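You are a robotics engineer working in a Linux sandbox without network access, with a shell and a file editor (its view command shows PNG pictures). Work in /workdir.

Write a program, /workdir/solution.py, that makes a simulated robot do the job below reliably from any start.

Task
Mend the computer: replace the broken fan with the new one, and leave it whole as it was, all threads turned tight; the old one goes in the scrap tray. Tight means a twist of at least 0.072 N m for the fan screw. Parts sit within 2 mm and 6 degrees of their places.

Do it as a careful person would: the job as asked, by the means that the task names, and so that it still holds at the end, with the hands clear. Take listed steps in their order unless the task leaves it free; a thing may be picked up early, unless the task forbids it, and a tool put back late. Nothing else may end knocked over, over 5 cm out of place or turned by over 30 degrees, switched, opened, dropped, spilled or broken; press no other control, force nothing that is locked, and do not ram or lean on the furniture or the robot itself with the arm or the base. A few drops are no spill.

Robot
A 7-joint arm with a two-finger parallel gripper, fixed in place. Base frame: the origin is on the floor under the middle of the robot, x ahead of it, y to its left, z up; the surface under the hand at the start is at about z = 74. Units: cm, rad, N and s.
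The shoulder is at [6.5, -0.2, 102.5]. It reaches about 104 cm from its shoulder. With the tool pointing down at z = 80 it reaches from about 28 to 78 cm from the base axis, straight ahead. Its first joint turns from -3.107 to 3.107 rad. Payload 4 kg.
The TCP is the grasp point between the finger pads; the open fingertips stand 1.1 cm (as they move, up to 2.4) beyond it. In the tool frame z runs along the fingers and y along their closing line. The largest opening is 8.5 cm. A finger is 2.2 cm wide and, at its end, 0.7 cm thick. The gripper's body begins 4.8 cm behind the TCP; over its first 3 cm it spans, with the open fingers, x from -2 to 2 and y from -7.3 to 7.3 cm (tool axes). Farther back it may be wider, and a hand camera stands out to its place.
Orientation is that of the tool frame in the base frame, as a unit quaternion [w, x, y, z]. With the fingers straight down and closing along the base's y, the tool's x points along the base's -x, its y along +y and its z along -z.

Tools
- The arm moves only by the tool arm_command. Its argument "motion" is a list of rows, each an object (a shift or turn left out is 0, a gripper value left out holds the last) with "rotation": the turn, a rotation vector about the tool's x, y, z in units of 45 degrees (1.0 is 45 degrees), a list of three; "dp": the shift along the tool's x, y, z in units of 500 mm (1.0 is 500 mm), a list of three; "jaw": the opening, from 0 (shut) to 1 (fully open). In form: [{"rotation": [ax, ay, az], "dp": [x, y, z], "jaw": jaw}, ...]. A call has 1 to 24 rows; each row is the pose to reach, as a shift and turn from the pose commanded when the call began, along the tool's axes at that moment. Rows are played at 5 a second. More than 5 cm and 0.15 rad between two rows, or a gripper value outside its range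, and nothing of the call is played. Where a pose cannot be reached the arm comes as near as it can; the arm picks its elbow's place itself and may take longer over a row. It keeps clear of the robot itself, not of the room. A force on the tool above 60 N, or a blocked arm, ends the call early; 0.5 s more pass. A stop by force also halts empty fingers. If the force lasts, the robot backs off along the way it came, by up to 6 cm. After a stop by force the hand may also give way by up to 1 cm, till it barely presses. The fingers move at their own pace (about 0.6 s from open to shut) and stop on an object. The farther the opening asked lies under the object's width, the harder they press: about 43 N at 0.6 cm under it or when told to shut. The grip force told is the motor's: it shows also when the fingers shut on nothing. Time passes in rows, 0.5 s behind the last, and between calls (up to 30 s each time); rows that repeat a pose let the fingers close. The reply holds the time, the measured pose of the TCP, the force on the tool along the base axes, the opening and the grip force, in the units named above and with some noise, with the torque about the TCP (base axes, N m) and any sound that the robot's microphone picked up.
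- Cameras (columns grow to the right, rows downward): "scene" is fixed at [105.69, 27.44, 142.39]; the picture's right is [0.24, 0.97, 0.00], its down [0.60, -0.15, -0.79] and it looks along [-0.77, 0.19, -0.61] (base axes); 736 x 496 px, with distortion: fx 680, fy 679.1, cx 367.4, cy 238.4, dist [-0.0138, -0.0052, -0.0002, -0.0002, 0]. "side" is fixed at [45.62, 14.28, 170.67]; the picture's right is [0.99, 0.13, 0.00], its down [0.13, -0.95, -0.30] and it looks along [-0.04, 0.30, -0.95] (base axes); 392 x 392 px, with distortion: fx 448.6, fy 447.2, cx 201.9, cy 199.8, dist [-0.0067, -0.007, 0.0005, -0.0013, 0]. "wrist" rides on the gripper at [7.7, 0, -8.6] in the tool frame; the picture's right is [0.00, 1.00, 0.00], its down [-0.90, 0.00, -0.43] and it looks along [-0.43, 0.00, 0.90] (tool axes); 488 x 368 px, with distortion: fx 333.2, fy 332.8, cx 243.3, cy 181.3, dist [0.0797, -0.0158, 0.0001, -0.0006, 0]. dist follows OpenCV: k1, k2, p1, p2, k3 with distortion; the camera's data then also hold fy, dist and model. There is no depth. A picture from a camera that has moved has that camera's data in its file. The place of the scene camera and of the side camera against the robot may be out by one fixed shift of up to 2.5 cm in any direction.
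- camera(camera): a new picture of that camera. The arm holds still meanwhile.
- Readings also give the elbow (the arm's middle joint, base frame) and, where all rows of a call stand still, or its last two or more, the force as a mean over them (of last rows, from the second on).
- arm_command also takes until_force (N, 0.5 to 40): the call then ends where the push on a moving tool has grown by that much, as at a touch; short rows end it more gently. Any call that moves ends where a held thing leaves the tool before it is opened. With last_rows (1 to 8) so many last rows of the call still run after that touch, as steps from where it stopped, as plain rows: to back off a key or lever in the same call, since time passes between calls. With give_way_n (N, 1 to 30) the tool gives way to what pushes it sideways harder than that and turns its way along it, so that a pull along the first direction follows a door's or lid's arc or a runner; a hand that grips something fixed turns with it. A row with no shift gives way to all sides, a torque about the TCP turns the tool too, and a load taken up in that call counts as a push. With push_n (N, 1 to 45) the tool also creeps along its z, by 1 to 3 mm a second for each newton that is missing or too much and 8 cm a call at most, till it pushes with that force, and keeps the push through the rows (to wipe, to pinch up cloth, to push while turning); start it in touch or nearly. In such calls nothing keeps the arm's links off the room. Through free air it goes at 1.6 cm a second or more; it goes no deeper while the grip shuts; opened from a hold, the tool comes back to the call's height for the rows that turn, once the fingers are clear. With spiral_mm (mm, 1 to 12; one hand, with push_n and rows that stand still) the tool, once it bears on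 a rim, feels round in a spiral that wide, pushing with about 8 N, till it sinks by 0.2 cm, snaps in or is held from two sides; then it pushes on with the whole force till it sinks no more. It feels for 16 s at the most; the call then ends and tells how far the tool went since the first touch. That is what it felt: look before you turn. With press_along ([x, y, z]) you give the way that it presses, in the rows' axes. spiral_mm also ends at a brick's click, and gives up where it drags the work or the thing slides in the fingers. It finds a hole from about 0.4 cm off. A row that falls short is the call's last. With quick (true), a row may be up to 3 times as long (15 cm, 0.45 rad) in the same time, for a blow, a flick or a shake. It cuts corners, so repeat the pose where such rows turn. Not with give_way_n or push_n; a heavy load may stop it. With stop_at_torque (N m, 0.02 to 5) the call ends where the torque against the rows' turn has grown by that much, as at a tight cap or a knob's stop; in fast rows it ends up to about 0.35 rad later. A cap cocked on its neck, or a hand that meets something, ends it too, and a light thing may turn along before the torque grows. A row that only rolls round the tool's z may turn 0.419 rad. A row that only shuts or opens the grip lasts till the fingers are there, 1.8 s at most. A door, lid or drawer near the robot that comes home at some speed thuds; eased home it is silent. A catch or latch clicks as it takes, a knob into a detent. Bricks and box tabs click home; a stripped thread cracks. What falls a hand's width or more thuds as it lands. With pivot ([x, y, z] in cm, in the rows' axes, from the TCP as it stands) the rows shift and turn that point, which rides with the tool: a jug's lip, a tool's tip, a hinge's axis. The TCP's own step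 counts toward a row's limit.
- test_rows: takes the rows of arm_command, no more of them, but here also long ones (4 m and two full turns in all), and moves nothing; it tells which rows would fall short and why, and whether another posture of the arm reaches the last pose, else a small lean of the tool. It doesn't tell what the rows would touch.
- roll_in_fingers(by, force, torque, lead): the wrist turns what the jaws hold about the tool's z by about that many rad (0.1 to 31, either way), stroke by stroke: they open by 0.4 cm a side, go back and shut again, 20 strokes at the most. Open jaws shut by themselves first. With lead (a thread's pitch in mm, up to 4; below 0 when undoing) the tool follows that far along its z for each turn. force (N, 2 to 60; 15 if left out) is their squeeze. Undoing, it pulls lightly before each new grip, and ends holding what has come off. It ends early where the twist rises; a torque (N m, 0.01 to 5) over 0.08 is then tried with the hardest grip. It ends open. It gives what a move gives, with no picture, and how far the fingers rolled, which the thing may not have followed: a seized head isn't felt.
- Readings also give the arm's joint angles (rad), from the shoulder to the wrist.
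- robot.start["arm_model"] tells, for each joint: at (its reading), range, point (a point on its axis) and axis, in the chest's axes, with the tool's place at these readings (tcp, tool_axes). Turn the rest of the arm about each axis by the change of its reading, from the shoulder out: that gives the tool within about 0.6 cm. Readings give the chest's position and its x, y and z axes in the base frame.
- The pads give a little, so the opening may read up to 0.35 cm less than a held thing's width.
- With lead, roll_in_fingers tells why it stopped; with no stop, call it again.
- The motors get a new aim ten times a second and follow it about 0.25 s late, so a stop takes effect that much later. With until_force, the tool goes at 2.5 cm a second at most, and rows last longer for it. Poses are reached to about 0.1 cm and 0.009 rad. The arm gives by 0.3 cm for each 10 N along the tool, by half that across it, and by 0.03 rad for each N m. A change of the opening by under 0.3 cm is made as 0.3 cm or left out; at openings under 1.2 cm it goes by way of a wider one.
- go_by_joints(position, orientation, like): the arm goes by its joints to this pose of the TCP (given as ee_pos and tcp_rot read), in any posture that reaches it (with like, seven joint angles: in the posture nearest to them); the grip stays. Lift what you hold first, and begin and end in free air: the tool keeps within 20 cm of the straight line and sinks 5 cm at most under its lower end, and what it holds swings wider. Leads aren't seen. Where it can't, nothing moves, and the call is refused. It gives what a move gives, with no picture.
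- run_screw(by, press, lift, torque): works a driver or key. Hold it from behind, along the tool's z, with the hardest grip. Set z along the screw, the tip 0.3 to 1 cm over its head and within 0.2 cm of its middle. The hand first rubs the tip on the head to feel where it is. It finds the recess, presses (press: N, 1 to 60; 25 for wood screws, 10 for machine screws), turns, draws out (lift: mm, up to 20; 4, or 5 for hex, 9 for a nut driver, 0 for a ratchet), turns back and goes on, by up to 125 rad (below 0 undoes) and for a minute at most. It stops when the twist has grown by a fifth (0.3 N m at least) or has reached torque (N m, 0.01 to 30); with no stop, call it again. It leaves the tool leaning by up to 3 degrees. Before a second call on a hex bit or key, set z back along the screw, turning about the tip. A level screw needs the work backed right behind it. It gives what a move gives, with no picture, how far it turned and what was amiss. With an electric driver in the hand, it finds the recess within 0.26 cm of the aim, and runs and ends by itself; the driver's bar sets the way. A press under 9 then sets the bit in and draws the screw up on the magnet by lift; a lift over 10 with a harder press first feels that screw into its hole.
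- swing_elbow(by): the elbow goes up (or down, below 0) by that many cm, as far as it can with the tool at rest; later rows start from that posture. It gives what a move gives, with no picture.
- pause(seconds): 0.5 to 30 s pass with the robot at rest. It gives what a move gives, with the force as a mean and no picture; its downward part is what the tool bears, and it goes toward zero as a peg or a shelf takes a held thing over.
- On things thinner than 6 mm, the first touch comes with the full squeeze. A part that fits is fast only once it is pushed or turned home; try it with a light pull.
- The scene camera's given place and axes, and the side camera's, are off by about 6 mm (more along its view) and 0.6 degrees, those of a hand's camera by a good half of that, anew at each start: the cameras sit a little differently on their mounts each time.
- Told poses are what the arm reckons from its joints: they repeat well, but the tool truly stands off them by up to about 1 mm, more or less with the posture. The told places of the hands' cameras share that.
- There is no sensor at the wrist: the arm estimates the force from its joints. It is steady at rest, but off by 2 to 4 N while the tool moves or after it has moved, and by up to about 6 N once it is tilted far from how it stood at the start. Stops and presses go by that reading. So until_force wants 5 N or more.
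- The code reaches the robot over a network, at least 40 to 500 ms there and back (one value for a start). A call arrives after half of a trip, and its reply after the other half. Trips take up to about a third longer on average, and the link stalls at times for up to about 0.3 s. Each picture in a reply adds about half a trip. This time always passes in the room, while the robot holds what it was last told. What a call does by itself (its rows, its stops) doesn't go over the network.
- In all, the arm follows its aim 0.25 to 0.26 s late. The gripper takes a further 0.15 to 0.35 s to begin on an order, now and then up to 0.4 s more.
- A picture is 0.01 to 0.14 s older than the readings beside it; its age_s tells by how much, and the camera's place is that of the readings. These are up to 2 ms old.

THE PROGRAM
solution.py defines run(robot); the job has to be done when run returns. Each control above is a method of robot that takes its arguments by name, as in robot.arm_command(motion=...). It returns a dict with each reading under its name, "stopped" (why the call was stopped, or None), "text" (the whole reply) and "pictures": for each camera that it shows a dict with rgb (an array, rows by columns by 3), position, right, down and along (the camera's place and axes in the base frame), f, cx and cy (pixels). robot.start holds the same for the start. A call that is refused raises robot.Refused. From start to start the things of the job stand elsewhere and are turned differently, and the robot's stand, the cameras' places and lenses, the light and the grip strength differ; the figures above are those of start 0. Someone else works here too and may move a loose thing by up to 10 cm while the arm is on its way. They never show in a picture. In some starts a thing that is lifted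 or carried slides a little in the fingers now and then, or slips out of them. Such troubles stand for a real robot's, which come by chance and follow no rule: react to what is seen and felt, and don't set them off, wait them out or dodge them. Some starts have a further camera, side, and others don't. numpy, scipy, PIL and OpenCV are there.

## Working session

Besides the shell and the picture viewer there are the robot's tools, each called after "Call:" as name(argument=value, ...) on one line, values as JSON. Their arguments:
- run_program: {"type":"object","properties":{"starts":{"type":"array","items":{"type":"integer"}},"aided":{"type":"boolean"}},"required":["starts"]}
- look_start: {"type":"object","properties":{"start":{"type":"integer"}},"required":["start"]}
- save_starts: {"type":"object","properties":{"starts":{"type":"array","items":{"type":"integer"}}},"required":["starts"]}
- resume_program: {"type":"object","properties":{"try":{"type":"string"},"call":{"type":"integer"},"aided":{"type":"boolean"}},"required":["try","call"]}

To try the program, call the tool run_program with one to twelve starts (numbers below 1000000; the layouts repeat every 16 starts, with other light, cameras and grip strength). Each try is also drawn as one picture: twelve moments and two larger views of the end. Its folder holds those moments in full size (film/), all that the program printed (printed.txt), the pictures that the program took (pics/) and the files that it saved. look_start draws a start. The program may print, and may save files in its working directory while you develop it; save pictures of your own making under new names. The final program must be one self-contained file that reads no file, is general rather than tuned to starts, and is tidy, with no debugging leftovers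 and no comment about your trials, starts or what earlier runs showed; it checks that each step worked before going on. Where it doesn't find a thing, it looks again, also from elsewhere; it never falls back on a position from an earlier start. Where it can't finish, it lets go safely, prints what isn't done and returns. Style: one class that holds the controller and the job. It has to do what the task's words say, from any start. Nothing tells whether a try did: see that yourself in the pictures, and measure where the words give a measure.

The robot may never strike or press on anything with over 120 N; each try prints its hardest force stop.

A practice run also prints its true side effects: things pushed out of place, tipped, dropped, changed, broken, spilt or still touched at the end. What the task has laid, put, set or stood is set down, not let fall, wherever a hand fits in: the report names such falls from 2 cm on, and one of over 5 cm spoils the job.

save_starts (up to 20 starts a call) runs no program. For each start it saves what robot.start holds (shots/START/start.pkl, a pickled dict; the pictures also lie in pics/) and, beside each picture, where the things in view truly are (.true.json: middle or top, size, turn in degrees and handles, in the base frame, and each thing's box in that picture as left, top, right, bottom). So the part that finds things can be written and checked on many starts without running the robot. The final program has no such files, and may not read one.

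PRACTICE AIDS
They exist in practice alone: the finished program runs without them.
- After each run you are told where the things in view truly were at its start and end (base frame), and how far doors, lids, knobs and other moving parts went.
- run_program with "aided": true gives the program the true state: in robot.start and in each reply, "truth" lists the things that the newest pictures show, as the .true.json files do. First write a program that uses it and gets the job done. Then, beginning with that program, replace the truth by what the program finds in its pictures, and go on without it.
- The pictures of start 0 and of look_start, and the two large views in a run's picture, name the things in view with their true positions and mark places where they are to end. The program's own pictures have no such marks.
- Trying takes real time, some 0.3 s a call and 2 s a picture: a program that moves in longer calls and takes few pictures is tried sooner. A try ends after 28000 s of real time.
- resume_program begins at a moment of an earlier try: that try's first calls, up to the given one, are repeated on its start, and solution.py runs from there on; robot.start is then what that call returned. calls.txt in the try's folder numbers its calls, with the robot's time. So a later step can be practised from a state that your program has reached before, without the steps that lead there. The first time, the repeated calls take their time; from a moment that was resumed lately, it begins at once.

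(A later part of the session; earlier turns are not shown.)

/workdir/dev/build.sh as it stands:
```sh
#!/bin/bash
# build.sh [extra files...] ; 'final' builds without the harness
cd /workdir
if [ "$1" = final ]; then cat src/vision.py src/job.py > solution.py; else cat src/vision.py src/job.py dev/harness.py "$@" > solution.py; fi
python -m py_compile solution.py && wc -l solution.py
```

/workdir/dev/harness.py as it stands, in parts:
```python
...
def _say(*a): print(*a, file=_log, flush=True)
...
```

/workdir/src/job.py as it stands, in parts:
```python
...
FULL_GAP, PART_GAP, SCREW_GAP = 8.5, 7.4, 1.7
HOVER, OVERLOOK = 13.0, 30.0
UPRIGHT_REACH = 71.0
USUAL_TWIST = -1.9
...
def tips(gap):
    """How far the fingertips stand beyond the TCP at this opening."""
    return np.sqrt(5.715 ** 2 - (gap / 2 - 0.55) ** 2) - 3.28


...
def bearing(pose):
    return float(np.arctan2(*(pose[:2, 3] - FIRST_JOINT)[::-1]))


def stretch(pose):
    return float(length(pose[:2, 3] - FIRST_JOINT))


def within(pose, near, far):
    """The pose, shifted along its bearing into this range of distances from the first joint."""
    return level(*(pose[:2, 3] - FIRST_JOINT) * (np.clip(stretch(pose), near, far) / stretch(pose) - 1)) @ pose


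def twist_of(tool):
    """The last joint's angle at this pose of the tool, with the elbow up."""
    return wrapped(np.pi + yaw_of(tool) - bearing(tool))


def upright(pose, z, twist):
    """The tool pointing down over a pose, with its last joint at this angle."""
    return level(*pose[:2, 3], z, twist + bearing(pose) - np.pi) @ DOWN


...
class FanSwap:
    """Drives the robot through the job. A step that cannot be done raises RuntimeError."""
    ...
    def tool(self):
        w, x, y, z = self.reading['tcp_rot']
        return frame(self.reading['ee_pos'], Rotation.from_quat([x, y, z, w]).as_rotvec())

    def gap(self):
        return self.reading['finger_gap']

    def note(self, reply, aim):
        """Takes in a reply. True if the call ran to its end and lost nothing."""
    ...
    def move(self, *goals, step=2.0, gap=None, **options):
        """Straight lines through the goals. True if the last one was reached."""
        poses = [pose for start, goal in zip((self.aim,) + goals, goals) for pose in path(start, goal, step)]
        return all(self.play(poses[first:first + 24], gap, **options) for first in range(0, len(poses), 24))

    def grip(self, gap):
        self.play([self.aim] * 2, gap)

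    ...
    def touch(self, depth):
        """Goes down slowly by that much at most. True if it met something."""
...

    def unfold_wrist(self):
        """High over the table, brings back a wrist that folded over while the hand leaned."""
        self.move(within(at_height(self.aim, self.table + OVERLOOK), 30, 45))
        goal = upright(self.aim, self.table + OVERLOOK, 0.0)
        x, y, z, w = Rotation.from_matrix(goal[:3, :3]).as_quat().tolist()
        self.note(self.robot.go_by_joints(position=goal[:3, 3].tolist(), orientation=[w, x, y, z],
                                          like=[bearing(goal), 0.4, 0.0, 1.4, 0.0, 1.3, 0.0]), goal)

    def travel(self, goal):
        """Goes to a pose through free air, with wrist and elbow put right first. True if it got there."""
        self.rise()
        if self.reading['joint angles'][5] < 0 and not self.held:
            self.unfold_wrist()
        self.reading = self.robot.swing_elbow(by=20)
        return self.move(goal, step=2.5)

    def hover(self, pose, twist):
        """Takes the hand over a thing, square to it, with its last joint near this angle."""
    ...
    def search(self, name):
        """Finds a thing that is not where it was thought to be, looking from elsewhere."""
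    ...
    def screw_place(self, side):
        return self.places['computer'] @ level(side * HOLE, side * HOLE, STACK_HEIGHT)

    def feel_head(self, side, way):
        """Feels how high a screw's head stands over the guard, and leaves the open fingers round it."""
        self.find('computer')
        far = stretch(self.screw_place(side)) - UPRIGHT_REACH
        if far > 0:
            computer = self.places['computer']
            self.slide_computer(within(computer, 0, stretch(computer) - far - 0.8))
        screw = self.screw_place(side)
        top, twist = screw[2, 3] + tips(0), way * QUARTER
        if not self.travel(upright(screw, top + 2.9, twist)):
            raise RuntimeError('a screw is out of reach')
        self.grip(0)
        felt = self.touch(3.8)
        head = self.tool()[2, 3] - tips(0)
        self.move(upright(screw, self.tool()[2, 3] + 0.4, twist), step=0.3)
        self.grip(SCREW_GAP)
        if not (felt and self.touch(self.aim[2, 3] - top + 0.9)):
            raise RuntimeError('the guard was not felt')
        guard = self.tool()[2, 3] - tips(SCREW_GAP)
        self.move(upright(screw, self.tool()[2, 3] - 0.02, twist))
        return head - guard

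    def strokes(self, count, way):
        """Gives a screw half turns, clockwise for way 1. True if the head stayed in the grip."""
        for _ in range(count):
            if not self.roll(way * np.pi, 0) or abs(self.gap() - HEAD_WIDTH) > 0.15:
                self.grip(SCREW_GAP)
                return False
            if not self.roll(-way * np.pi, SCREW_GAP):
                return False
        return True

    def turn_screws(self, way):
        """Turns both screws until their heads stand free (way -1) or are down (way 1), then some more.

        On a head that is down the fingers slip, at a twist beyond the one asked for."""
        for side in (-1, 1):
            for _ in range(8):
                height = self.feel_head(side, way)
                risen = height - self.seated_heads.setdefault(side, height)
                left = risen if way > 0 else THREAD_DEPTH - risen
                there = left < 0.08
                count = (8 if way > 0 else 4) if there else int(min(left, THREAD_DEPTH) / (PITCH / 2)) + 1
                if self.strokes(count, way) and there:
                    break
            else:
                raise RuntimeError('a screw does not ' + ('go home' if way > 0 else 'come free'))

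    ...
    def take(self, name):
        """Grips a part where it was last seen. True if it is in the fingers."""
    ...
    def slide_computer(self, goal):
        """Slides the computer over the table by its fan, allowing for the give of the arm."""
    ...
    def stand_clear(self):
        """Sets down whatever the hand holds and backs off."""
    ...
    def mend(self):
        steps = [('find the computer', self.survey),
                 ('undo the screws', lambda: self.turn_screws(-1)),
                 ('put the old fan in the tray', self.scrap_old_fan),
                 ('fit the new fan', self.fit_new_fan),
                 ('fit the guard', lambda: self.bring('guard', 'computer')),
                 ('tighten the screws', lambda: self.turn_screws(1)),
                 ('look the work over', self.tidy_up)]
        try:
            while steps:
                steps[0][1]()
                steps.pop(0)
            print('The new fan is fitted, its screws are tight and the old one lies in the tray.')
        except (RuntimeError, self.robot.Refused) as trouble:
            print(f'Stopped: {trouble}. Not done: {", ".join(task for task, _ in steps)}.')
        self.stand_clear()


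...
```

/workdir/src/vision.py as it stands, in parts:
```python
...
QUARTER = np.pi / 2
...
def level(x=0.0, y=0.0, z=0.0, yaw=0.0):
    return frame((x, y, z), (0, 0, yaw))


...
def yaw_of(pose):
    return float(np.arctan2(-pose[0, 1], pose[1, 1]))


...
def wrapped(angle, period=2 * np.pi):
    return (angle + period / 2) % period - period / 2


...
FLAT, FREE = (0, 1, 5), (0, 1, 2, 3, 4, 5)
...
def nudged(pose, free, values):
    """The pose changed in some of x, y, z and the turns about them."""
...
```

Call:
resume_program(try="runs/043_start68", call=279, aided=true)

```text
start 68: the program ran to its end; ended at 774 s after 2 calls; force stops 0; side effects: none; picture: runs/044_start68/film.png
truly, at the start (base frame, cm): new fan middle [25.6, 40.8, 74.7], turned -90.0 degrees; finger guard middle [50.0, 42.9, 80.3], turned 0.0 degrees; fan screw middle [47.6, 40.4, 79.5], turned 0.0 degrees; fan screw middle [52.5, 45.3, 79.5], turned 0.0 degrees; broken fan middle [50.0, 42.9, 79.1], turned 0.0 degrees; scrap tray top [33.2, 52.7, 74.4], turned 19.0 degrees; scrap tray middle [33.2, 52.7, 75.1], turned 19.0 degrees; mini computer middle [50.0, 42.9, 77.2], turned 0.0 degrees; leaflet middle [36.7, 74.8, 87.3], turned 5.0 degrees
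truly, at the end (base frame, cm): new fan middle [50.1, 42.9, 79.1], turned -90.0 degrees; finger guard middle [50.1, 42.9, 80.3], turned 0.0 degrees; fan screw middle [47.7, 40.4, 79.9], turned -165.0 degrees; fan screw middle [52.5, 45.4, 79.9], turned -179.0 degrees; broken fan middle [33.1, 52.7, 75.1], turned -161.0 degrees; scrap tray top [33.1, 52.9, 74.4], turned 19.0 degrees; mini computer middle [50.1, 42.9, 77.2], turned 0.0 degrees; scrap tray middle [33.1, 52.9, 75.1], turned 19.0 degrees; yellow cross screwdriver middle [66.9, 36.4, 75.5], turned 31.0 degrees
[0.698, 0.883, -0.162, 1.07, -3.009, -1.197, 0.724] [50.08, 42.9, 86.92]
time: 773.9
ee_pos: [38.24, 31.39, 104.05]
tcp_rot: [0.0, 0.926, 0.378, 0.003]
contact_force: [-1.3, -0.1, 0.1]
moment: [-0.13, 0.02, 0.02]
finger_gap: 7.41
finger_force: 0.1
joint angles: [0.73, 0.347, -0.056, 1.452, 0.021, 1.339, -0.012]
elbow: [17.01, 9.1, 142.09]
chest position: [-0.0, -0.01, 102.48]
chest axes: [[1.0, 0.0, 0.0], [0.0, 1.0, 0.0], [0.0, 0.0, 1.0]]
```

```bash
cd /workdir && cat > dev/moved.py <<'EOF'
import re,glob,numpy as np,sys
n=0
for d in sorted(glob.glob('/workdir/runs/'+(sys.argv[1] if len(sys.argv)>1 else '*'))):
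    try: t=open(d+'/log.txt').read()
    except OSError: continue
    n+=1
    t=t.split('take(new fan')[0]
    for key in ('new','compu'):
        p=np.array([[float(x) for x in m.split(',')] for m in re.findall(key+r'\[([^\]]*)\]',t)])
        if len(p)>1:
            j=np.linalg.norm(np.diff(p[:,:2],axis=0),axis=1)
            if j.max()>(0.3 if key=='new' else 1.3): print(d.split('/')[-1],key,p[j.argmax()],p[j.argmax()+1])
print(n)
EOF
python dev/moved.py; ls runs/043_start60
```

```text
028_start24 compu [50.  52.9 77.2] [48.8 51.2 77.2]
028_start29 compu [55.  47.9 77.2] [53.8 46.5 77.2]
035_start13 compu [55.  47.9 77.2] [53.9 46.7 77.2]
035_start8 compu [50.  52.9 77.2] [48.7 51.3 77.2]
038_start13 compu [55.  47.9 77.2] [53.8 46.7 77.2]
038_start8 compu [50.  52.9 77.2] [48.6 51.3 77.2]
040_start56 compu [49.9 52.8 77.2] [48.7 51.4 77.2]
042_start61 compu [55.  47.8 77.2] [53.8 46.5 77.2]
68
calls.txt
film
film.png
log.txt
pics
printed.txt
solution.py
```

```bash
cd /workdir && grep -ln "stop_at_torque" dev/*.py; cat > dev/r2.py <<'EOF'
def run(robot):
    c = FanSwap(robot)
    c.table = 73.96
    c.places['computer'] = level(50.15, 42.97, 78.36, 0.01)
    def find(name):
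        c.hover(c.places['computer'], USUAL_TWIST)
        rep = robot.camera(camera='wrist')
        t = [t for t in rep['truth'] if t['name'] == 'mini computer'][0]
        c.places['computer'] = level(t['centre'][0] + 0.05, t['centre'][1] + 0.05, 78.36, np.radians(t['yaw']))
        return c.places['computer']
    c.find = find
    def probe(limit, n=9, angle=np.pi):
        c.grip(0)
        c.reading = robot.pause(seconds=0.5); m0 = c.reading['moment'][2]
        rows = [{'rotation': [0, 0, angle * s / (np.pi / 4)], 'jaw': 0} for s in np.linspace(0, 1, n + 1)[1:]]
        start = c.aim; y0 = yaw_of(c.tool())
        rep = robot.arm_command(motion=rows, stop_at_torque=limit)
        c.note(rep, c.aim @ level(yaw=angle))
        m1 = rep['moment'][2]; turned = wrapped(y0 - yaw_of(c.tool()))
        m2 = robot.pause(seconds=0.5)['moment'][2]
        print('probe', limit, 'm', m0, m1, m2, 'turned %.2f' % turned, 'gap', c.gap(), rep['finger_force'], (rep['stopped'] or '')[:90])
        c.grip(SCREW_GAP); c.move(start)
    for side in (-1, 1):
        print('h', c.feel_head(side, 1))
        for lim in (0.08, 0.04): probe(lim, 12, 1.2)
        c.strokes(8, 1)
        print('h', c.feel_head(side, 1))
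        c.strokes(8, 1)
        for lim in (0.04, 0.06, 0.08, 0.1, 0.12, 0.15, 0.2): probe(lim, 12, 1.2)
    c.stand_clear()
EOF
dev/build.sh dev/r2.py
```

```text
dev/e12.py
dev/e5.py
1007 solution.py
```

Call:
resume_program(try="runs/043_start68", call=279, aided=true)

```text
start 68: the program crashed; ended at 762 s after 2 calls; force stops 0; side effects: none; picture: runs/045_start68/film.png
truly, at the start (base frame, cm): new fan middle [25.6, 40.8, 74.7], turned -90.0 degrees; finger guard middle [50.0, 42.9, 80.3], turned 0.0 degrees; fan screw middle [47.6, 40.4, 79.5], turned 0.0 degrees; fan screw middle [52.5, 45.3, 79.5], turned 0.0 degrees; broken fan middle [50.0, 42.9, 79.1], turned 0.0 degrees; scrap tray top [33.2, 52.7, 74.4], turned 19.0 degrees; scrap tray middle [33.2, 52.7, 75.1], turned 19.0 degrees; mini computer middle [50.0, 42.9, 77.2], turned 0.0 degrees; leaflet middle [36.7, 74.8, 87.3], turned 5.0 degrees
truly, at the end (base frame, cm): new fan middle [50.1, 42.9, 79.1], turned -90.0 degrees; finger guard middle [50.1, 42.9, 80.3], turned 0.0 degrees; fan screw middle [47.7, 40.4, 79.9], turned -165.0 degrees; fan screw middle [52.5, 45.4, 79.9], turned -179.0 degrees; broken fan middle [33.1, 52.7, 75.1], turned -161.0 degrees; scrap tray top [33.1, 52.9, 74.4], turned 19.0 degrees; mini computer middle [50.1, 42.9, 77.2], turned 0.0 degrees; scrap tray middle [33.1, 52.9, 75.1], turned 19.0 degrees; yellow cross screwdriver middle [66.9, 36.4, 75.5], turned 31.0 degrees
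Traceback (most recent call last):
  File "solution.py", line 1001, in run
    print('h', c.feel_head(side, 1))
               ~~~~~~~~~~~^^^^^^^^^
  File "solution.py", line 953, in g
    try: r = f(self, *a, **k)
             ~^^^^^^^^^^^^^^^
  File "solution.py", line 647, in feel_head
    self.find('computer')
    ~~~~~~~~~^^^^^^^^^^^^
  File "solution.py", line 983, in find
    c.hover(c.places['computer'], USUAL_TWIST)
    ~~~~~~~^^^^^^^^^^^^^^^^^^^^^^^^^^^^^^^^^^^
  File "solution.py", line 476, in hover
    self.travel(goal)
    ~~~~~~~~~~~^^^^^^
  File "solution.py", line 953, in g
    try: r = f(self, *a, **k)
             ~^^^^^^^^^^^^^^^
  File "solution.py", line 466, in travel
    self.unfold_wrist()
    ~~~~~~~~~~~~~~~~~^^
  File "solution.py", line 459, in unfold_wrist
    self.note(self.robot.go_by_joints(position=goal[:3, 3].tolist(), orientation=[w, x, y, z],
              ~~~~~~~~~~~~~~~~~~~~~~~^^^^^^^^^^^^^^^^^^^^^^^^^^^^^^^^^^^^^^^^^^^^^^^^^^^^^^^^^
Refused: it found no way there; nothing moved
```

```bash
cd /workdir && python - <<'EOF'
j=open('src/job.py').read()
a=j.index('    def unfold_wrist(self):'); b=j.index('    def travel(self, goal):')
j=j[:a]+'''    def unfold_wrist(self):
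        """Brings back a wrist that has folded over: high up, with the hand nearly in line with the forearm."""
        high = within(upright(self.aim, self.table + OVERLOOK, twist_of(self.aim)), 45, 45)
        goal = nudged(high, (3, 4), 0.85 * np.array([np.sin(bearing(high)), -np.cos(bearing(high))]))
        self.move(high, goal)
        x, y, z, w = Rotation.from_matrix(goal[:3, :3]).as_quat().tolist()
        posture = [bearing(goal), -0.2, 0.0, 2.2, 0.0, 0.35, twist_of(high)]
        self.note(self.robot.go_by_joints(position=goal[:3, 3].tolist(), orientation=[w, x, y, z], like=posture), goal)
        self.move(high)

'''+j[b:]
open('src/job.py','w').write(j)
EOF
dev/build.sh dev/r2.py; grep -n "stop_at_torque" -B6 -A6 dev/e12.py | head -50
```

```text
1009 solution.py
25-        for k in range(8):
26-            closed = k % 2
27-            d.move(P, R0, jaw=1.7/8.5, tag='')
28-            d.roll(0.1, tag='')
29-            if closed: d.move(jaw=0, tag='')
30-            Rb = d.R.copy()
31:            r = d.roll(1.0, rate=0.1, stop_at_torque=thr, tag='')
32-            res[closed].append(round(float(Rot.from_matrix(Rb.T @ d.R).as_rotvec()[2]), 2))
33-            d.move(jaw=1.7/8.5, tag='')
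34-        print(thr, 'open', res[0], 'closed', res[1])
35-    print(ts(d, S))
36-    d.move([*S, 88], tag='')
```

Call:
resume_program(try="runs/043_start68", call=279, aided=true)

```text
start 68: the program ran to its end; ended at 1348 s after 237 calls; force stops 0; side effects: none; picture: runs/046_start68/film.png
truly, at the start (base frame, cm): new fan middle [25.6, 40.8, 74.7], turned -90.0 degrees; finger guard middle [50.0, 42.9, 80.3], turned 0.0 degrees; fan screw middle [47.6, 40.4, 79.5], turned 0.0 degrees; fan screw middle [52.5, 45.3, 79.5], turned 0.0 degrees; broken fan middle [50.0, 42.9, 79.1], turned 0.0 degrees; scrap tray top [33.2, 52.7, 74.4], turned 19.0 degrees; scrap tray middle [33.2, 52.7, 75.1], turned 19.0 degrees; mini computer middle [50.0, 42.9, 77.2], turned 0.0 degrees; leaflet middle [36.7, 74.8, 87.3], turned 5.0 degrees
truly, at the end (base frame, cm): new fan middle [50.1, 43.1, 79.1], turned -90.0 degrees; finger guard middle [50.1, 43.0, 80.3], turned 0.0 degrees; fan screw middle [47.6, 40.6, 79.5], turned 137.0 degrees; fan screw middle [52.5, 45.5, 79.5], turned 131.0 degrees; broken fan middle [33.1, 52.7, 75.1], turned -161.0 degrees; scrap tray top [33.1, 52.9, 74.4], turned 19.0 degrees; mini computer middle [50.1, 43.1, 77.2], turned 0.0 degrees; yellow cross screwdriver middle [66.9, 36.4, 75.5], turned 31.0 degrees; scrap tray middle [33.1, 52.9, 75.1], turned 19.0 degrees; leaflet middle [36.7, 74.8, 87.3], turned 5.0 degrees
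h 0.648647558737494
probe 0.08 m 0.16 0.1 0.08 turned 1.20 gap 0.87 21.8 
probe 0.04 m -0.01 0.09 0.1 turned 0.08 gap 0.87 22.0 stopped in row 3: the torque grew by the amount asked; the commanded pose is now the measu
h 0.358647558737502
probe 0.04 m -0.04 0.14 0.15 turned 0.05 gap 0.87 22.4 stopped in row 2: the torque grew by the amount asked; the commanded pose is now the measu
probe 0.06 m 0.12 0.03 0.03 turned 0.21 gap 0.87 22.1 stopped in row 3: the torque grew by the amount asked; the commanded pose is now the measu
probe 0.08 m -0.02 0.01 0.02 turned 0.03 gap 0.87 21.4 stopped in row 2: the torque grew by the amount asked; the commanded pose is now the measu
probe 0.1 m 0.01 0.07 0.11 turned 0.05 gap 0.87 21.8 stopped in row 2: the torque grew by the amount asked; the commanded pose is now the measu
probe 0.12 m 0.19 0.06 0.04 turned 1.20 gap 0.87 22.1 
probe 0.15 m 0.03 0.11 0.12 turned 0.07 gap 0.87 21.5 stopped in row 3: the torque grew by the amount asked; the commanded pose is now the measu
probe 0.2 m 0.03 0.08 0.05 turned 1.19 gap 0.87 21.6 
h 0.7186475587375014
probe 0.08 m 0.07 -0.05 -0.05 turned 1.20 gap 0.87 22.0 
probe 0.04 m 0.04 0.16 0.16 turned 0.21 gap 0.87 21.7 stopped in row 4: the torque grew by the amount asked; the commanded pose is now the measu
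h 0.398647558737494
probe 0.04 m -0.03 0.12 0.11 turned 0.01 gap 0.87 21.9 stopped in row 2: the torque grew by the amount asked; the commanded pose is now the measu
probe 0.06 m 0.12 -0.05 -0.03 turned 0.06 gap 0.87 21.6 stopped in row 2: the torque grew by the amount asked; the commanded pose is now the measu
probe 0.08 m 0.0 0.16 0.19 turned 0.41 gap 0.87 21.7 stopped in row 5: the torque grew by the amount asked; the commanded pose is now the measu
probe 0.1 m -0.16 -0.12 -0.11 turned 0.03 gap 0.87 22.3 stopped in row 2: the torque grew by the amount asked; the commanded pose is now the measu
probe 0.12 m -0.03 0.1 0.14 turned 0.05 gap 0.84 21.6 stopped in row 2: the torque grew by the amount asked; the commanded pose is now the measu
probe 0.15 m 0.13 0.17 0.18 turned 1.20 gap 0.87 21.8 
probe 0.2 m 0.18 0.16 0.13 turned 1.20 gap 0.87 21.6
```

```bash
cd /workdir && python - <<'EOF'
s=open('dev/r2.py').read()
a=s.index('    def probe')
s=s[:a]+'''    def probe(limit, n, angle):
        c.grip(0)
        rows = [{'rotation': [0, 0, angle * s / (np.pi / 4)], 'jaw': 0} for s in np.linspace(0, 1, n + 1)[1:]]
        start = c.aim
        rep = robot.arm_command(motion=rows, stop_at_torque=limit)
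        c.note(rep, c.aim @ level(yaw=angle))
        c.grip(SCREW_GAP); c.move(start)
        return int(bool(rep['stopped']))
    for side in (-1, 1):
        print('h', c.feel_head(side, 1))
        for n, ang in ((3, 0.15), (4, 0.4)): print('loose', n, ang, [probe(0.08, n, ang) for _ in range(10)])
        c.strokes(8, 1)
        print('h', c.feel_head(side, 1))
        c.strokes(8, 1)
        for n, ang in ((3, 0.15), (4, 0.4)): print('tight', n, ang, [probe(0.08, n, ang) for _ in range(10)])
        for lim in (0.12, 0.16): print('tight', lim, [probe(lim, 3, 0.15) for _ in range(10)])
    c.stand_clear()
'''
open('dev/r3.py','w').write(s)
EOF
dev/build.sh dev/r3.py; grep -n "travel" runs/046_start68/log.txt | head -2 | cut -c1-250; head -8 runs/046_start68/log.txt | cut -c1-200
```

```text
1007 solution.py
5: 778.7   travel((50.15 42.97 86.96 y90.6 t0.0)) -> False p[38.21, 31.24, 103.89] e[0. 0. 0.] F[-1.0, -1.0, 1.5] gap7.41/0  ['out of reach, approached as far as the arm can: row 1 (row 1: joint 1 at its end (1 is at the shoulder); short by 2.2 cm an
9: 798.9   travel((47.70 40.50 85.97 y-45.8 t0.0)) -> True p[47.58, 40.59, 85.81] e[-0.12  0.09 -0.16] F[-2.4, -1.4, 2.1] gap7.41/0   J[0.304, 1.098, -1.145, 1.22, 0.963, 1.384, 0.991]
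 758.5 feel_head(-1, 1) {
 764.2     move((38.25 31.38 103.96 y90.2 t0.0), (38.25 31.38 103.96 y78.5 t48.7)) -> True p[38.32, 31.37, 104.02] e[ 0.07 -0.01  0.06] F[-1.9, -0.1, 2.0] gap7.41/0  
 776.7     move((38.25 31.38 103.96 y90.2 t0.0)) -> False p[38.14, 31.29, 103.97] e[0. 0. 0.] F[-1.0, -0.2, -0.1] gap7.41/0  ['out of reach, approached as far as the arm can: row 9 (row 9: joint 1 at 
 778.7     move((50.15 42.97 86.96 y90.6 t0.0), step=2.500) -> False p[38.21, 31.24, 103.89] e[0. 0. 0.] F[-1.0, -1.0, 1.5] gap7.41/0  ['out of reach, approached as far as the arm can: row 1 (row 1: j
 778.7   travel((50.15 42.97 86.96 y90.6 t0.0)) -> False p[38.21, 31.24, 103.89] e[0. 0. 0.] F[-1.0, -1.0, 1.5] gap7.41/0  ['out of reach, approached as far as the arm can: row 1 (row 1: joint 1 at it
 782.0     move((38.30 31.33 103.96 y89.7 t0.0), (38.30 31.33 103.96 y78.1 t48.7)) -> True p[38.29, 31.43, 103.94] e[-0.01  0.1  -0.02] F[-2.0, -1.4, 2.3] gap7.41/0  
 789.9     move((38.30 31.33 103.96 y89.7 t0.0)) -> True p[38.39, 31.29, 103.91] e[ 0.09 -0.04 -0.05] F[-0.8, -1.4, 1.9] gap7.41/0  
 798.9     move((47.70 40.50 85.97 y-45.8 t0.0), step=2.500) -> True p[47.58, 40.59, 85.81] e[-0.12  0.09 -0.16] F[-2.4, -1.4, 2.1] gap7.41/0  
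```

Call:
resume_program(try="runs/043_start68", call=279, aided=true)

```text
start 68: the program ran to its end; ended at 1854 s after 609 calls; force stops 0; side effects: none; picture: runs/047_start68/film.png
truly, at the start (base frame, cm): new fan middle [25.6, 40.8, 74.7], turned -90.0 degrees; finger guard middle [50.0, 42.9, 80.3], turned 0.0 degrees; fan screw middle [47.6, 40.4, 79.5], turned 0.0 degrees; fan screw middle [52.5, 45.3, 79.5], turned 0.0 degrees; broken fan middle [50.0, 42.9, 79.1], turned 0.0 degrees; scrap tray top [33.2, 52.7, 74.4], turned 19.0 degrees; scrap tray middle [33.2, 52.7, 75.1], turned 19.0 degrees; mini computer middle [50.0, 42.9, 77.2], turned 0.0 degrees; leaflet middle [36.7, 74.8, 87.3], turned 5.0 degrees
truly, at the end (base frame, cm): new fan middle [50.1, 43.0, 79.1], turned -91.0 degrees; finger guard middle [50.0, 43.0, 80.3], turned -1.0 degrees; fan screw middle [47.6, 40.6, 79.5], turned 153.0 degrees; fan screw middle [52.5, 45.5, 79.5], turned 129.0 degrees; broken fan middle [33.1, 52.7, 75.1], turned -161.0 degrees; scrap tray top [33.1, 52.9, 74.4], turned 19.0 degrees; mini computer middle [50.1, 43.0, 77.2], turned -1.0 degrees; yellow cross screwdriver middle [66.9, 36.4, 75.5], turned 31.0 degrees; scrap tray middle [33.1, 52.9, 75.1], turned 19.0 degrees; leaflet middle [36.7, 74.8, 87.3], turned 5.0 degrees
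h 0.6886475587375003
loose 3 0.15 [1, 1, 1, 1, 0, 1, 1, 0, 1, 0]
loose 4 0.4 [1, 1, 1, 1, 1, 1, 0, 1, 0, 1]
h 0.40864755873749914
tight 3 0.15 [1, 0, 1, 1, 1, 1, 0, 1, 0, 1]
tight 4 0.4 [0, 1, 0, 1, 0, 0, 1, 1, 1, 1]
tight 0.12 [0, 0, 1, 0, 0, 0, 1, 1, 0, 1]
tight 0.16 [1, 0, 0, 0, 1, 0, 0, 0, 0, 1]
h 0.6986475587375054
loose 3 0.15 [1, 0, 0, 0, 1, 0, 1, 0, 1, 0]
loose 4 0.4 [1, 1, 1, 0, 0, 0, 1, 1, 1, 0]
h 0.40864755873749914
tight 3 0.15 [0, 0, 1, 0, 1, 0, 1, 1, 0, 1]
tight 4 0.4 [1, 1, 1, 1, 1, 1, 1, 1, 1, 1]
tight 0.12 [0, 0, 1, 0, 0, 1, 1, 0, 1, 1]
tight 0.16 [1, 0, 0, 0, 0, 0, 0, 0, 0, 0]
```

```bash
cd /workdir && head -6 runs/047_start68/log.txt | cut -c1-300; python - <<'EOF'
j=open('src/job.py').read()
j=j.replace("high = within(upright(self.aim, self.table + OVERLOOK, twist_of(self.aim)), 45, 45)","high = within(upright(self.aim, self.table + OVERLOOK + 6, twist_of(self.aim)), 58, 58)")
j=j.replace("posture = [bearing(goal), -0.2, 0.0, 2.2, 0.0, 0.35, twist_of(high)]","posture = [bearing(goal), 0.2, 0.0, 1.6, 0.0, 0.5, twist_of(high)]")
open('src/job.py','w').write(j)
EOF
cat > dev/r1.py <<'EOF'
def run(robot):
    c = FanSwap(robot)
    gbj = robot.go_by_joints
    class R:
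        def __getattr__(self, n):
            if n != 'go_by_joints': return getattr(robot, n)
            def f(**k):
                print('  before', c.reading['joint angles']); r = gbj(**k); print('  after ', r['joint angles'], r['time']); return r
            return f
    c.robot = R()
    for i, (x, y, tw) in enumerate([(0,0,0), (37, 57, -1.4), (26, 40, -2.2), (45, 38, -1.9), (15, 40, -1.2), (55, 48, -2.4)]):
        try:
            if i:
                high = within(upright(level(x, y), 110, tw), 58, 58)
                c.travel(high)
                goal = nudged(high, (3, 4), 0.85 * np.array([np.sin(bearing(high)), -np.cos(bearing(high))]))
                c.move(goal)
                qx, qy, qz, w = Rotation.from_matrix(goal[:3, :3]).as_quat().tolist()
                c.note(gbj(position=goal[:3, 3].tolist(), orientation=[w, qx, qy, qz], like=[bearing(goal), .2, 0, 1.6, 2.9 * (-1) ** i, -.5, wrapped(tw + np.pi)]), goal)
                c.move(high, upright(level(x, y), 88, tw))
            print(c.reading['joint angles'], c.reading['ee_pos'])
            c.travel(upright(level(45, 43), 88, -1.9))
        except robot.Refused as e:
            print('refused', e)
        print('=>', c.reading['joint angles'], c.reading['ee_pos'])
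EOF
dev/build.sh dev/r1.py
```

```text
 758.5 feel_head(-1, 1) {
 764.2     move((38.25 31.38 103.96 y90.2 t0.0), (38.25 31.38 103.96 y78.5 t48.7)) -> True p[38.31, 31.33, 104.0] e[ 0.06 -0.05  0.04] F[-1.5, -1.1, 1.9] gap7.41/0  
 776.5     move((38.25 31.38 103.96 y90.2 t0.0)) -> False p[38.26, 31.49, 103.96] e[0. 0. 0.] F[-1.6, -1.2, 0.3] gap7.41/0  ['out of reach, approached as far as the arm can: row 9 (row 9: joint 1 at its end (1 is at the shoulder); short by 0.1 cm and 0.07 rad)']
 778.4     move((50.15 42.97 86.96 y90.6 t0.0), step=2.500) -> False p[38.49, 31.58, 103.85] e[0. 0. 0.] F[-2.2, -1.7, 1.1] gap7.41/0  ['out of reach, approached as far as the arm can: row 1 (row 1: joint 1 at its end (1 is at the shoulder); short by 2.1 cm and 0.017 rad)']
 778.4   travel((50.15 42.97 86.96 y90.6 t0.0)) -> False p[38.49, 31.58, 103.85] e[0. 0. 0.] F[-2.2, -1.7, 1.1] gap7.41/0  ['out of reach, approached as far as the arm can: row 1 (row 1: joint 1 at its end (1 is at the shoulder); short by 2.1 cm and 0.017 rad)'] J[3.065, -0.682, 1.67, 1.538, -2.426,
 779.7     move((38.27 31.36 103.96 y89.9 t0.0), (38.27 31.36 103.96 y78.2 t48.7)) -> False p[38.53, 31.51, 103.92] e[0. 0. 0.] F[-1.4, -0.9, 0.9] gap7.41/0  ['out of reach, approached as far as the arm can: row 1 (row 1: joint 1 at its end (1 is at the shoulder); short by 0.3 cm and 0.052 rad)']
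1004 solution.py
```

Call:
resume_program(try="runs/043_start68", call=279, aided=true)

```text
start 68: the program ran to its end; ended at 986 s after 55 calls; force stops 0; side effects: none; picture: runs/048_start68/film.png
truly, at the start (base frame, cm): new fan middle [25.6, 40.8, 74.7], turned -90.0 degrees; finger guard middle [50.0, 42.9, 80.3], turned 0.0 degrees; fan screw middle [47.6, 40.4, 79.5], turned 0.0 degrees; fan screw middle [52.5, 45.3, 79.5], turned 0.0 degrees; broken fan middle [50.0, 42.9, 79.1], turned 0.0 degrees; scrap tray top [33.2, 52.7, 74.4], turned 19.0 degrees; scrap tray middle [33.2, 52.7, 75.1], turned 19.0 degrees; mini computer middle [50.0, 42.9, 77.2], turned 0.0 degrees; leaflet middle [36.7, 74.8, 87.3], turned 5.0 degrees
truly, at the end (base frame, cm): new fan middle [50.1, 42.9, 79.1], turned -90.0 degrees; finger guard middle [50.1, 42.9, 80.3], turned 0.0 degrees; fan screw middle [47.7, 40.4, 79.9], turned -165.0 degrees; fan screw middle [52.5, 45.4, 79.9], turned -179.0 degrees; broken fan middle [33.1, 52.7, 75.1], turned -161.0 degrees; scrap tray top [33.1, 52.9, 74.4], turned 19.0 degrees; mini computer middle [50.1, 42.9, 77.2], turned 0.0 degrees; scrap tray middle [33.1, 52.9, 75.1], turned 19.0 degrees; yellow cross screwdriver middle [66.9, 36.4, 75.5], turned 31.0 degrees; leaflet middle [36.7, 74.8, 87.3], turned 5.0 degrees
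[0.698, 0.883, -0.162, 1.07, -3.009, -1.197, 0.724] [50.1, 42.91, 86.92]
  before [0.234, 0.206, -0.637, 1.845, -2.641, -0.311, 0.361]
  after  [0.777, 0.152, 0.009, 1.868, -0.016, 0.271, -2.321] 772.3
=> [0.775, 0.787, -0.11, 1.225, 0.08, 1.133, -1.953] [45.0, 43.08, 88.04]
[0.881, 1.019, -0.56, 0.846, -2.66, -1.377, 1.518] [37.0, 57.02, 88.04]
  before [0.499, 0.209, -0.682, 1.852, -2.583, -0.307, 1.244]
  after  [0.887, 0.162, -0.215, 1.859, 0.154, 0.278, -1.534] 813.1
=> [0.808, 0.784, -0.045, 1.23, 0.035, 1.127, -1.923] [45.03, 42.97, 87.94]
[1.452, 0.543, 0.51, 1.775, 2.813, -0.908, 1.248] [25.95, 39.98, 87.95]
  before [1.484, 0.152, 0.442, 1.878, 2.81, -0.288, 1.253]
  after  [0.953, 0.162, -0.175, 1.859, 0.106, 0.276, -2.29] 858.3
=> [0.754, 0.791, -0.154, 1.223, 0.117, 1.136, -1.977] [44.98, 43.05, 87.98]
[0.476, 0.773, -0.546, 1.379, -2.719, -1.105, 0.925] [44.98, 37.95, 87.97]
  before [0.279, 0.195, -0.579, 1.852, -2.695, -0.295, 0.838]
  after  [0.524, 0.166, -0.279, 1.862, 0.178, 0.269, -2.053] 900.1
=> [0.705, 0.803, -0.251, 1.22, 0.197, 1.145, -2.032] [45.04, 43.02, 87.94]
[1.532, 0.197, 0.215, 1.7, 3.068, -0.553, 2.005] [18.74, 56.58, 110.0]
  before [1.532, 0.197, 0.215, 1.702, 3.068, -0.552, 2.007]
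  after  [1.175, 0.162, -0.199, 1.859, 0.141, 0.276, -1.223] 938.2
=> [0.871, 0.782, 0.079, 1.23, -0.061, 1.134, -1.852] [45.02, 42.97, 87.92]
[0.654, 1.138, -0.532, 0.553, -2.663, -1.52, 0.59] [54.93, 48.03, 88.05]
  before [0.271, 0.199, -0.595, 1.847, -2.683, -0.305, 0.332]
  after  [0.785, 0.154, 0.016, 1.866, -0.035, 0.274, -2.367] 979.8
=> [0.791, 0.784, -0.084, 1.232, 0.065, 1.126, -1.944] [44.92, 43.03, 87.98]
```

```bash
cd /workdir && python - <<'EOF'
j=open('src/job.py').read()
j=j.replace("posture = [bearing(goal), 0.2, 0.0, 1.6, 0.0, 0.5, twist_of(high)]","posture = [bearing(goal), 0.2, 0.0, 1.8, 0.0, 0.3, twist_of(high)]")
a=j.index('    def feel_head(self, side, way):'); b=j.index('    def strokes(self, count, way):')
j=j[:a]+'''    def feel_head(self, side, way):
        """Feels how high a screw's head stands over the guard and leaves the open fingers round it, or gives None."""
        computer = self.find('computer')
        far = stretch(self.screw_place(side)) - UPRIGHT_REACH
        if far > 0:
            self.slide_computer(within(computer, 0, stretch(computer) - far - 0.8))
        screw = self.screw_place(side)
        top, twist = screw[2, 3] + tips(0), way * QUARTER
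        if not self.travel(upright(screw, top + 2.9, twist)):
            return None
        self.grip(0)
        if not self.touch(3.8):
            return None
        head = self.tool()[2, 3] - tips(0)
        self.move(upright(screw, self.tool()[2, 3] + 0.4, twist), step=0.3)
        self.grip(SCREW_GAP)
        if not self.touch(self.aim[2, 3] - top + 0.9):
            return None
        height = head - (self.tool()[2, 3] - tips(SCREW_GAP))
        self.move(upright(screw, self.tool()[2, 3] - 0.02, twist))
        return height if height > 0.2 else None

'''+j[b:]
j=j.replace('''                height = self.feel_head(side, way)
                risen''','''                height = self.feel_head(side, way)
                if height is None:
                    continue
                risen''')
j=j.replace("except (RuntimeError, self.robot.Refused) as trouble:","except Exception as trouble:")
open('src/job.py','w').write(j)
EOF
cat > dev/tortD.py <<'EOF'


# ---- injected wrong beliefs, as if the thing had been moved by up to 10 cm
_init = FanSwap.__init__
def _init2(self, robot):
    _init(self, robot)
    self.rng = np.random.default_rng(int(robot.start['pictures']['scene']['rgb'].sum()))
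    self.todo = {'new fan': 0, 'tray': 0, 'computer': int(self.rng.integers(1, 12))}
    self.when = {n: self.rng.choice(['before', 'after']) for n in self.todo}
FanSwap.__init__ = _init2
def _shift(self, name):
    a, r = self.rng.uniform(0, 2 * np.pi), self.rng.uniform(3, 10)
    self.places[name] = nudged(self.places[name], FLAT, [r * np.cos(a), r * np.sin(a), self.rng.uniform(-.4, .4)])
    print('INJECT', name, self.when[name], '%.1f' % r); _say('INJECT', name, self.when[name], r)
_find = FanSwap.find
def _find2(self, name):
    go = self.todo.get(name) == 0 and name in self.places
    if name in self.todo: self.todo[name] -= 1
    if go and self.when[name] == 'before': _shift(self, name)
    r = _find(self, name)
    if go and self.when[name] == 'after': _shift(self, name); r = self.places[name]
    return r
FanSwap.find = _find2
EOF
dev/build.sh dev/tortD.py
```

```text
1004 solution.py
```

Call:
run_program(starts=[70,71,72,73,74,75,76,77], aided=true)

```text
start 70: the program ran to its end; ended at 1044 s after 384 calls; force stops 0; side effects: none; picture: runs/049_start70/film.png
truly, at the start (base frame, cm): new fan middle [33.1, 40.0, 74.7], turned 107.0 degrees; finger guard middle [45.0, 37.9, 80.3], turned 0.0 degrees; fan screw middle [42.6, 35.4, 79.5], turned 0.0 degrees; fan screw middle [47.5, 40.3, 79.5], turned 0.0 degrees; broken fan middle [45.0, 37.9, 79.1], turned 0.0 degrees; scrap tray top [19.8, 42.7, 74.4], turned 91.0 degrees; scrap tray middle [19.8, 42.7, 75.1], turned 91.0 degrees; leaflet middle [43.6, 66.2, 87.3], turned -4.0 degrees
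truly, at the end (base frame, cm): new fan middle [45.0, 37.9, 79.1], turned 90.0 degrees; finger guard middle [45.0, 37.9, 80.3], turned 0.0 degrees; fan screw middle [42.6, 35.4, 79.5], turned 133.0 degrees; fan screw middle [47.5, 40.3, 79.5], turned 129.0 degrees; broken fan middle [19.6, 42.5, 75.1], turned 1.0 degrees; scrap tray top [19.8, 42.7, 74.4], turned 91.0 degrees; scrap tray middle [19.8, 42.7, 75.1], turned 91.0 degrees; mini computer middle [45.0, 37.9, 77.2], turned 0.0 degrees; leaflet middle [43.6, 66.2, 87.3], turned -4.0 degrees
INJECT tray after 6.6
INJECT new fan before 8.1
INJECT computer before 7.9
The new fan is fitted, its screws are tight and the old one lies in the tray.

start 71: the program ran to its end; ended at 1014 s after 397 calls; force stops 0; side effects: none; picture: runs/049_start71/film.png
truly, at the start (base frame, cm): new fan middle [33.1, 38.4, 74.7], turned -80.0 degrees; finger guard middle [55.0, 42.9, 80.3], turned 0.0 degrees; fan screw middle [52.6, 40.4, 79.5], turned 0.0 degrees; fan screw middle [57.5, 45.3, 79.5], turned 0.0 degrees; broken fan middle [55.0, 42.9, 79.1], turned 0.0 degrees; scrap tray top [37.3, 50.6, 74.4], turned -18.0 degrees; mini computer middle [55.0, 42.9, 77.2], turned 0.0 degrees; yellow cross screwdriver middle [72.0, 37.6, 75.5], turned 25.0 degrees
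truly, at the end (base frame, cm): new fan middle [54.6, 42.5, 79.1], turned -91.0 degrees; finger guard middle [54.6, 42.5, 80.3], turned -1.0 degrees; fan screw middle [52.1, 40.1, 79.5], turned 156.0 degrees; fan screw middle [57.1, 44.9, 79.5], turned 128.0 degrees; broken fan middle [37.4, 50.3, 75.1], turned 72.0 degrees; scrap tray top [37.3, 50.6, 74.4], turned -18.0 degrees; scrap tray middle [37.3, 50.6, 75.1], turned -18.0 degrees; mini computer middle [54.6, 42.5, 77.2], turned -1.0 degrees; leaflet middle [51.9, 78.5, 87.3], turned 3.0 degrees; yellow cross screwdriver middle [72.0, 37.6, 75.5], turned 25.0 degrees
INJECT tray before 4.4
INJECT new fan before 3.0
INJECT computer after 4.7
The new fan is fitted, its screws are tight and the old one lies in the tray.

start 72: the program ran to its end; ended at 1060 s after 401 calls; force stops 0; side effects: none; picture: runs/049_start72/film.png
truly, at the start (base frame, cm): new fan middle [26.6, 44.3, 74.7], turned 38.0 degrees; finger guard middle [50.0, 52.9, 80.3], turned 0.0 degrees; fan screw middle [47.6, 50.4, 79.5], turned 0.0 degrees; fan screw middle [52.5, 55.3, 79.5], turned 0.0 degrees; broken fan middle [50.0, 52.9, 79.1], turned 0.0 degrees; scrap tray top [28.8, 64.0, 74.4], turned -5.0 degrees; scrap tray middle [28.8, 64.0, 75.1], turned -5.0 degrees
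truly, at the end (base frame, cm): new fan middle [48.6, 51.1, 79.1], turned 179.0 degrees; finger guard middle [48.6, 51.2, 80.3], turned -1.0 degrees; fan screw middle [46.1, 48.7, 79.5], turned 135.0 degrees; fan screw middle [51.1, 53.6, 79.5], turned 145.0 degrees; broken fan middle [28.6, 64.1, 75.1], turned -94.0 degrees; scrap tray top [28.8, 64.0, 74.4], turned -5.0 degrees; scrap tray middle [28.8, 64.0, 75.1], turned -5.0 degrees; mini computer middle [48.6, 51.2, 77.2], turned -1.0 degrees; leaflet middle [63.2, 78.8, 87.3], turned 20.0 degrees
INJECT computer before 7.5
INJECT tray after 5.8
INJECT new fan after 3.1
The new fan is fitted, its screws are tight and the old one lies in the tray.

start 73: the program ran to its end; ended at 951 s after 347 calls; force stops 0; side effects: none; picture: runs/049_start73/film.png
truly, at the start (base frame, cm): new fan middle [29.5, 37.2, 74.7], turned -95.0 degrees; finger guard middle [50.0, 42.9, 80.3], turned 0.0 degrees; fan screw middle [47.6, 40.4, 79.5], turned 0.0 degrees; fan screw middle [52.5, 45.3, 79.5], turned 0.0 degrees; broken fan middle [50.0, 42.9, 79.1], turned 0.0 degrees; scrap tray top [29.3, 52.0, 74.4], turned -6.0 degrees; scrap tray middle [29.3, 52.0, 75.1], turned -6.0 degrees
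truly, at the end (base frame, cm): new fan middle [50.2, 43.1, 79.1], turned 180.0 degrees; finger guard middle [50.1, 43.0, 80.3], turned 0.0 degrees; fan screw middle [47.7, 40.6, 79.5], turned 122.0 degrees; fan screw middle [52.6, 45.5, 79.5], turned 131.0 degrees; broken fan middle [29.5, 51.9, 75.1], turned 84.0 degrees; scrap tray top [29.4, 52.0, 74.4], turned -6.0 degrees; scrap tray middle [29.4, 52.0, 75.1], turned -6.0 degrees; mini computer middle [50.1, 43.0, 77.2], turned 0.0 degrees; leaflet middle [49.1, 77.9, 87.3], turned -3.0 degrees; yellow cross screwdriver middle [67.5, 37.4, 75.5], turned 25.0 degrees
INJECT tray before 6.0
INJECT new fan before 7.7
INJECT computer after 3.3
The new fan is fitted, its screws are tight and the old one lies in the tray.

start 74: the program ran to its end; ended at 1026 s after 357 calls; force stops 0; side effects: none; picture: runs/049_start74/film.png
truly, at the start (base frame, cm): new fan middle [30.4, 29.8, 74.7], turned 25.0 degrees; finger guard middle [45.0, 37.9, 80.3], turned 0.0 degrees; fan screw middle [42.6, 35.4, 79.5], turned 0.0 degrees; fan screw middle [47.5, 40.3, 79.5], turned 0.0 degrees; broken fan middle [45.0, 37.9, 79.1], turned 0.0 degrees; scrap tray top [25.4, 47.5, 74.4], turned -82.0 degrees; scrap tray middle [25.4, 47.5, 75.1], turned -82.0 degrees
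truly, at the end (base frame, cm): new fan middle [45.0, 37.9, 79.1], turned 0.0 degrees; finger guard middle [45.0, 37.8, 80.3], turned 0.0 degrees; fan screw middle [42.6, 35.4, 79.5], turned 153.0 degrees; fan screw middle [47.5, 40.3, 79.5], turned 116.0 degrees; broken fan middle [25.3, 47.3, 75.1], turned 8.0 degrees; scrap tray top [25.4, 47.5, 74.4], turned -82.0 degrees; scrap tray middle [25.4, 47.5, 75.1], turned -82.0 degrees; mini computer middle [45.0, 37.8, 77.2], turned 0.0 degrees; leaflet middle [48.9, 71.3, 87.3], turned 18.0 degrees; yellow cross screwdriver middle [61.4, 32.8, 75.5], turned 28.0 degrees
INJECT computer after 7.0
INJECT tray after 8.7
INJECT new fan before 4.7
The new fan is fitted, its screws are tight and the old one lies in the tray.

start 75: the program ran to its end; ended at 1074 s after 380 calls; force stops 0; side effects: none; picture: runs/049_start75/film.png
truly, at the start (base frame, cm): new fan middle [26.5, 38.2, 74.7], turned 108.0 degrees; finger guard middle [40.0, 47.9, 80.3], turned 0.0 degrees; fan screw middle [37.6, 45.4, 79.5], turned 0.0 degrees; fan screw middle [42.5, 50.3, 79.5], turned 0.0 degrees; broken fan middle [40.0, 47.9, 79.1], turned 0.0 degrees; scrap tray top [24.0, 56.5, 74.4], turned -24.0 degrees; scrap tray middle [24.0, 56.5, 75.1], turned -24.0 degrees
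truly, at the end (base frame, cm): new fan middle [40.0, 47.6, 79.1], turned 90.0 degrees; finger guard middle [40.0, 47.5, 80.3], turned 1.0 degrees; fan screw middle [37.5, 45.1, 79.5], turned 148.0 degrees; fan screw middle [42.4, 50.0, 79.5], turned 155.0 degrees; broken fan middle [24.2, 56.5, 75.1], turned 66.0 degrees; scrap tray top [24.0, 56.5, 74.4], turned -24.0 degrees; scrap tray middle [24.0, 56.5, 75.1], turned -24.0 degrees; mini computer middle [40.0, 47.5, 77.2], turned 0.0 degrees; leaflet middle [36.3, 80.5, 87.3], turned -13.0 degrees; yellow cross screwdriver middle [58.0, 42.4, 75.5], turned 36.0 degrees
INJECT computer after 6.2
INJECT tray after 4.6
INJECT new fan before 8.7
The new fan is fitted, its screws are tight and the old one lies in the tray.

start 76: the program ran to its end; ended at 1005 s after 373 calls; force stops 0; side effects: none; picture: runs/049_start76/film.png
truly, at the start (base frame, cm): new fan middle [25.0, 35.6, 74.7], turned 178.0 degrees; finger guard middle [45.0, 42.9, 80.3], turned 0.0 degrees; fan screw middle [42.6, 40.4, 79.5], turned 0.0 degrees; fan screw middle [47.5, 45.3, 79.5], turned 0.0 degrees; broken fan middle [45.0, 42.9, 79.1], turned 0.0 degrees; scrap tray top [26.0, 51.5, 74.4], turned -27.0 degrees; mini computer middle [45.0, 42.9, 77.2], turned 0.0 degrees; yellow cross screwdriver middle [62.1, 38.0, 75.5], turned 35.0 degrees
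truly, at the end (base frame, cm): new fan middle [45.1, 43.0, 79.1], turned -180.0 degrees; finger guard middle [45.1, 43.0, 80.3], turned 0.0 degrees; fan screw middle [42.6, 40.6, 79.5], turned 128.0 degrees; fan screw middle [47.5, 45.5, 79.5], turned 138.0 degrees; broken fan middle [26.2, 51.4, 75.1], turned 63.0 degrees; scrap tray top [26.0, 51.5, 74.4], turned -27.0 degrees; scrap tray middle [26.0, 51.5, 75.1], turned -27.0 degrees; mini computer middle [45.0, 43.0, 77.2], turned 0.0 degrees; leaflet middle [49.0, 76.0, 87.3], turned 14.0 degrees; yellow cross screwdriver middle [62.1, 38.0, 75.5], turned 35.0 degrees
INJECT tray after 8.9
INJECT new fan after 6.9
INJECT computer after 6.4
The new fan is fitted, its screws are tight and the old one lies in the tray.

start 77: the program ran to its end; ended at 1111 s after 389 calls; force stops 0; side effects: none; picture: runs/049_start77/film.png
truly, at the start (base frame, cm): new fan middle [39.6, 40.0, 74.7], turned -134.0 degrees; finger guard middle [55.0, 47.9, 80.3], turned 0.0 degrees; fan screw middle [52.6, 45.4, 79.5], turned 0.0 degrees; fan screw middle [57.5, 50.3, 79.5], turned 0.0 degrees; broken fan middle [55.0, 47.9, 79.1], turned 0.0 degrees; scrap tray top [36.2, 52.5, 74.4], turned 82.0 degrees; scrap tray middle [36.2, 52.5, 75.1], turned 82.0 degrees; mini computer middle [55.0, 47.9, 77.2], turned 0.0 degrees
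truly, at the end (base frame, cm): new fan middle [55.0, 48.0, 79.1], turned 0.0 degrees; finger guard middle [55.0, 48.1, 80.3], turned 0.0 degrees; fan screw middle [52.5, 45.6, 79.5], turned 158.0 degrees; fan screw middle [57.4, 50.5, 79.5], turned 144.0 degrees; broken fan middle [36.0, 52.6, 75.1], turned -98.0 degrees; scrap tray top [36.2, 52.5, 74.4], turned 82.0 degrees; scrap tray middle [36.2, 52.5, 75.1], turned 82.0 degrees; mini computer middle [55.0, 48.0, 77.2], turned 0.0 degrees; leaflet middle [66.1, 68.7, 87.3], turned 6.0 degrees; yellow cross screwdriver middle [72.0, 43.4, 75.5], turned 28.0 degrees
INJECT tray before 3.1
INJECT new fan after 8.8
INJECT computer after 4.2
The new fan is fitted, its screws are tight and the old one lies in the tray.
```

```bash
cd /workdir && cp src/job.py dev/job_v3.py && cp src/vision.py dev/vision_v3.py && dev/build.sh final && awk 'length>120{print FILENAME": "FNR": "length}' solution.py; python - <<'EOF'
import ast,re,collections
src=open('/workdir/solution.py').read()
t=ast.parse(src)
names=set()
for n in ast.walk(t):
    if isinstance(n,(ast.FunctionDef,ast.ClassDef)): names.add(n.name)
    if isinstance(n,ast.Name) and isinstance(n.ctx,ast.Store): names.add(n.id)
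    if isinstance(n,ast.Attribute) and isinstance(n.ctx,ast.Store): names.add(n.attr)
    if isinstance(n,ast.arg): names.add(n.arg)
for x in sorted(names):
    if len(re.findall(r'\b'+x+r'\b',src))<2: print('unused',x)
print([l for l in src.split('\n') if re.search(r'open\(|truth|start \d|trial|debug',l)])
EOF
grep -n "period" solution.py; sed -n '/^    def put/,/^    def rests_on/p' solution.py
```

```text
934 solution.py
unused __init__
unused run
[]
61:def wrapped(angle, period=2 * np.pi):
62:    return (angle + period / 2) % period - period / 2
65:def facing_like(pose, other, period=QUARTER):
66:    """The pose of a symmetric thing, turned by whole periods to lie nearest to another pose."""
67:    return pose @ level(yaw=period * round(yaw_of(inverse(pose) @ other) / period))
239:def sweep(view, shape, plane, reach, grain, count=3, period=QUARTER):
247:    yaws = np.linspace(0, period, int(period * half / 1.6) + 1, endpoint=False)
    def put(self, base):
        """Sets the part in the hand down on a base. True if it came to rest in its place."""
        name, unhand = self.held, inverse(self.in_hand)
        top = self.table + CASE_HEIGHT + PIN_HEIGHT + 0.9 + self.reach_down()
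        quarters = (0, 2) if base == 'computer' and not name.endswith('fan') else range(4)
        turn = max((level(yaw=k * QUARTER) for k in quarters),
                   key=lambda turn: self.fitness(self.seat(name, base) @ turn @ unhand, name) + 2 * (turn[0, 0] == 1))
        if not self.lift(top) or not self.carry(at_height(self.seat(name, base) @ turn, top)):
            return False
        for attempt in range(10):
            part = self.see_held()
            seen = self.spot(base, self.past_hand(), [self.places[base]], 3 if attempt else 12)
            self.remember(base, facing_like(self.search(base), self.places[base]) if seen is None else seen)
            goal = self.seat(name, base) @ turn
            entry = raised(goal, PIN_HEIGHT + 0.3)
            error = length(apply(at_height(goal, part[2, 3]) - part, corners_of(name)), axis=1).max()
            if seen is None or error > 1.0:
                going = self.carry(at_height(self.aim @ self.in_hand, top), at_height(goal, top))
            elif base != 'tray' and (error > 0.12 or part[2, 3] > entry[2, 3] + 0.4):
                going = self.move(entry @ inverse(part) @ self.aim, step=0.8)
            else:
                going = self.move(entry @ inverse(part) @ self.aim, step=0.8)
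                if going:
                    self.touch(PIN_HEIGHT + 1.2)
                if self.held and self.see_held()[2, 3] < goal[2, 3] + 0.15:
                    self.release()
                    return True
                going = self.held and self.carry(at_height(self.aim @ self.in_hand, entry[2, 3] + 0.2), step=0.5)
            if not going:
                return False
        raise RuntimeError(f'the {name} does not go into place')

    def rests_on(self, name, base):
```

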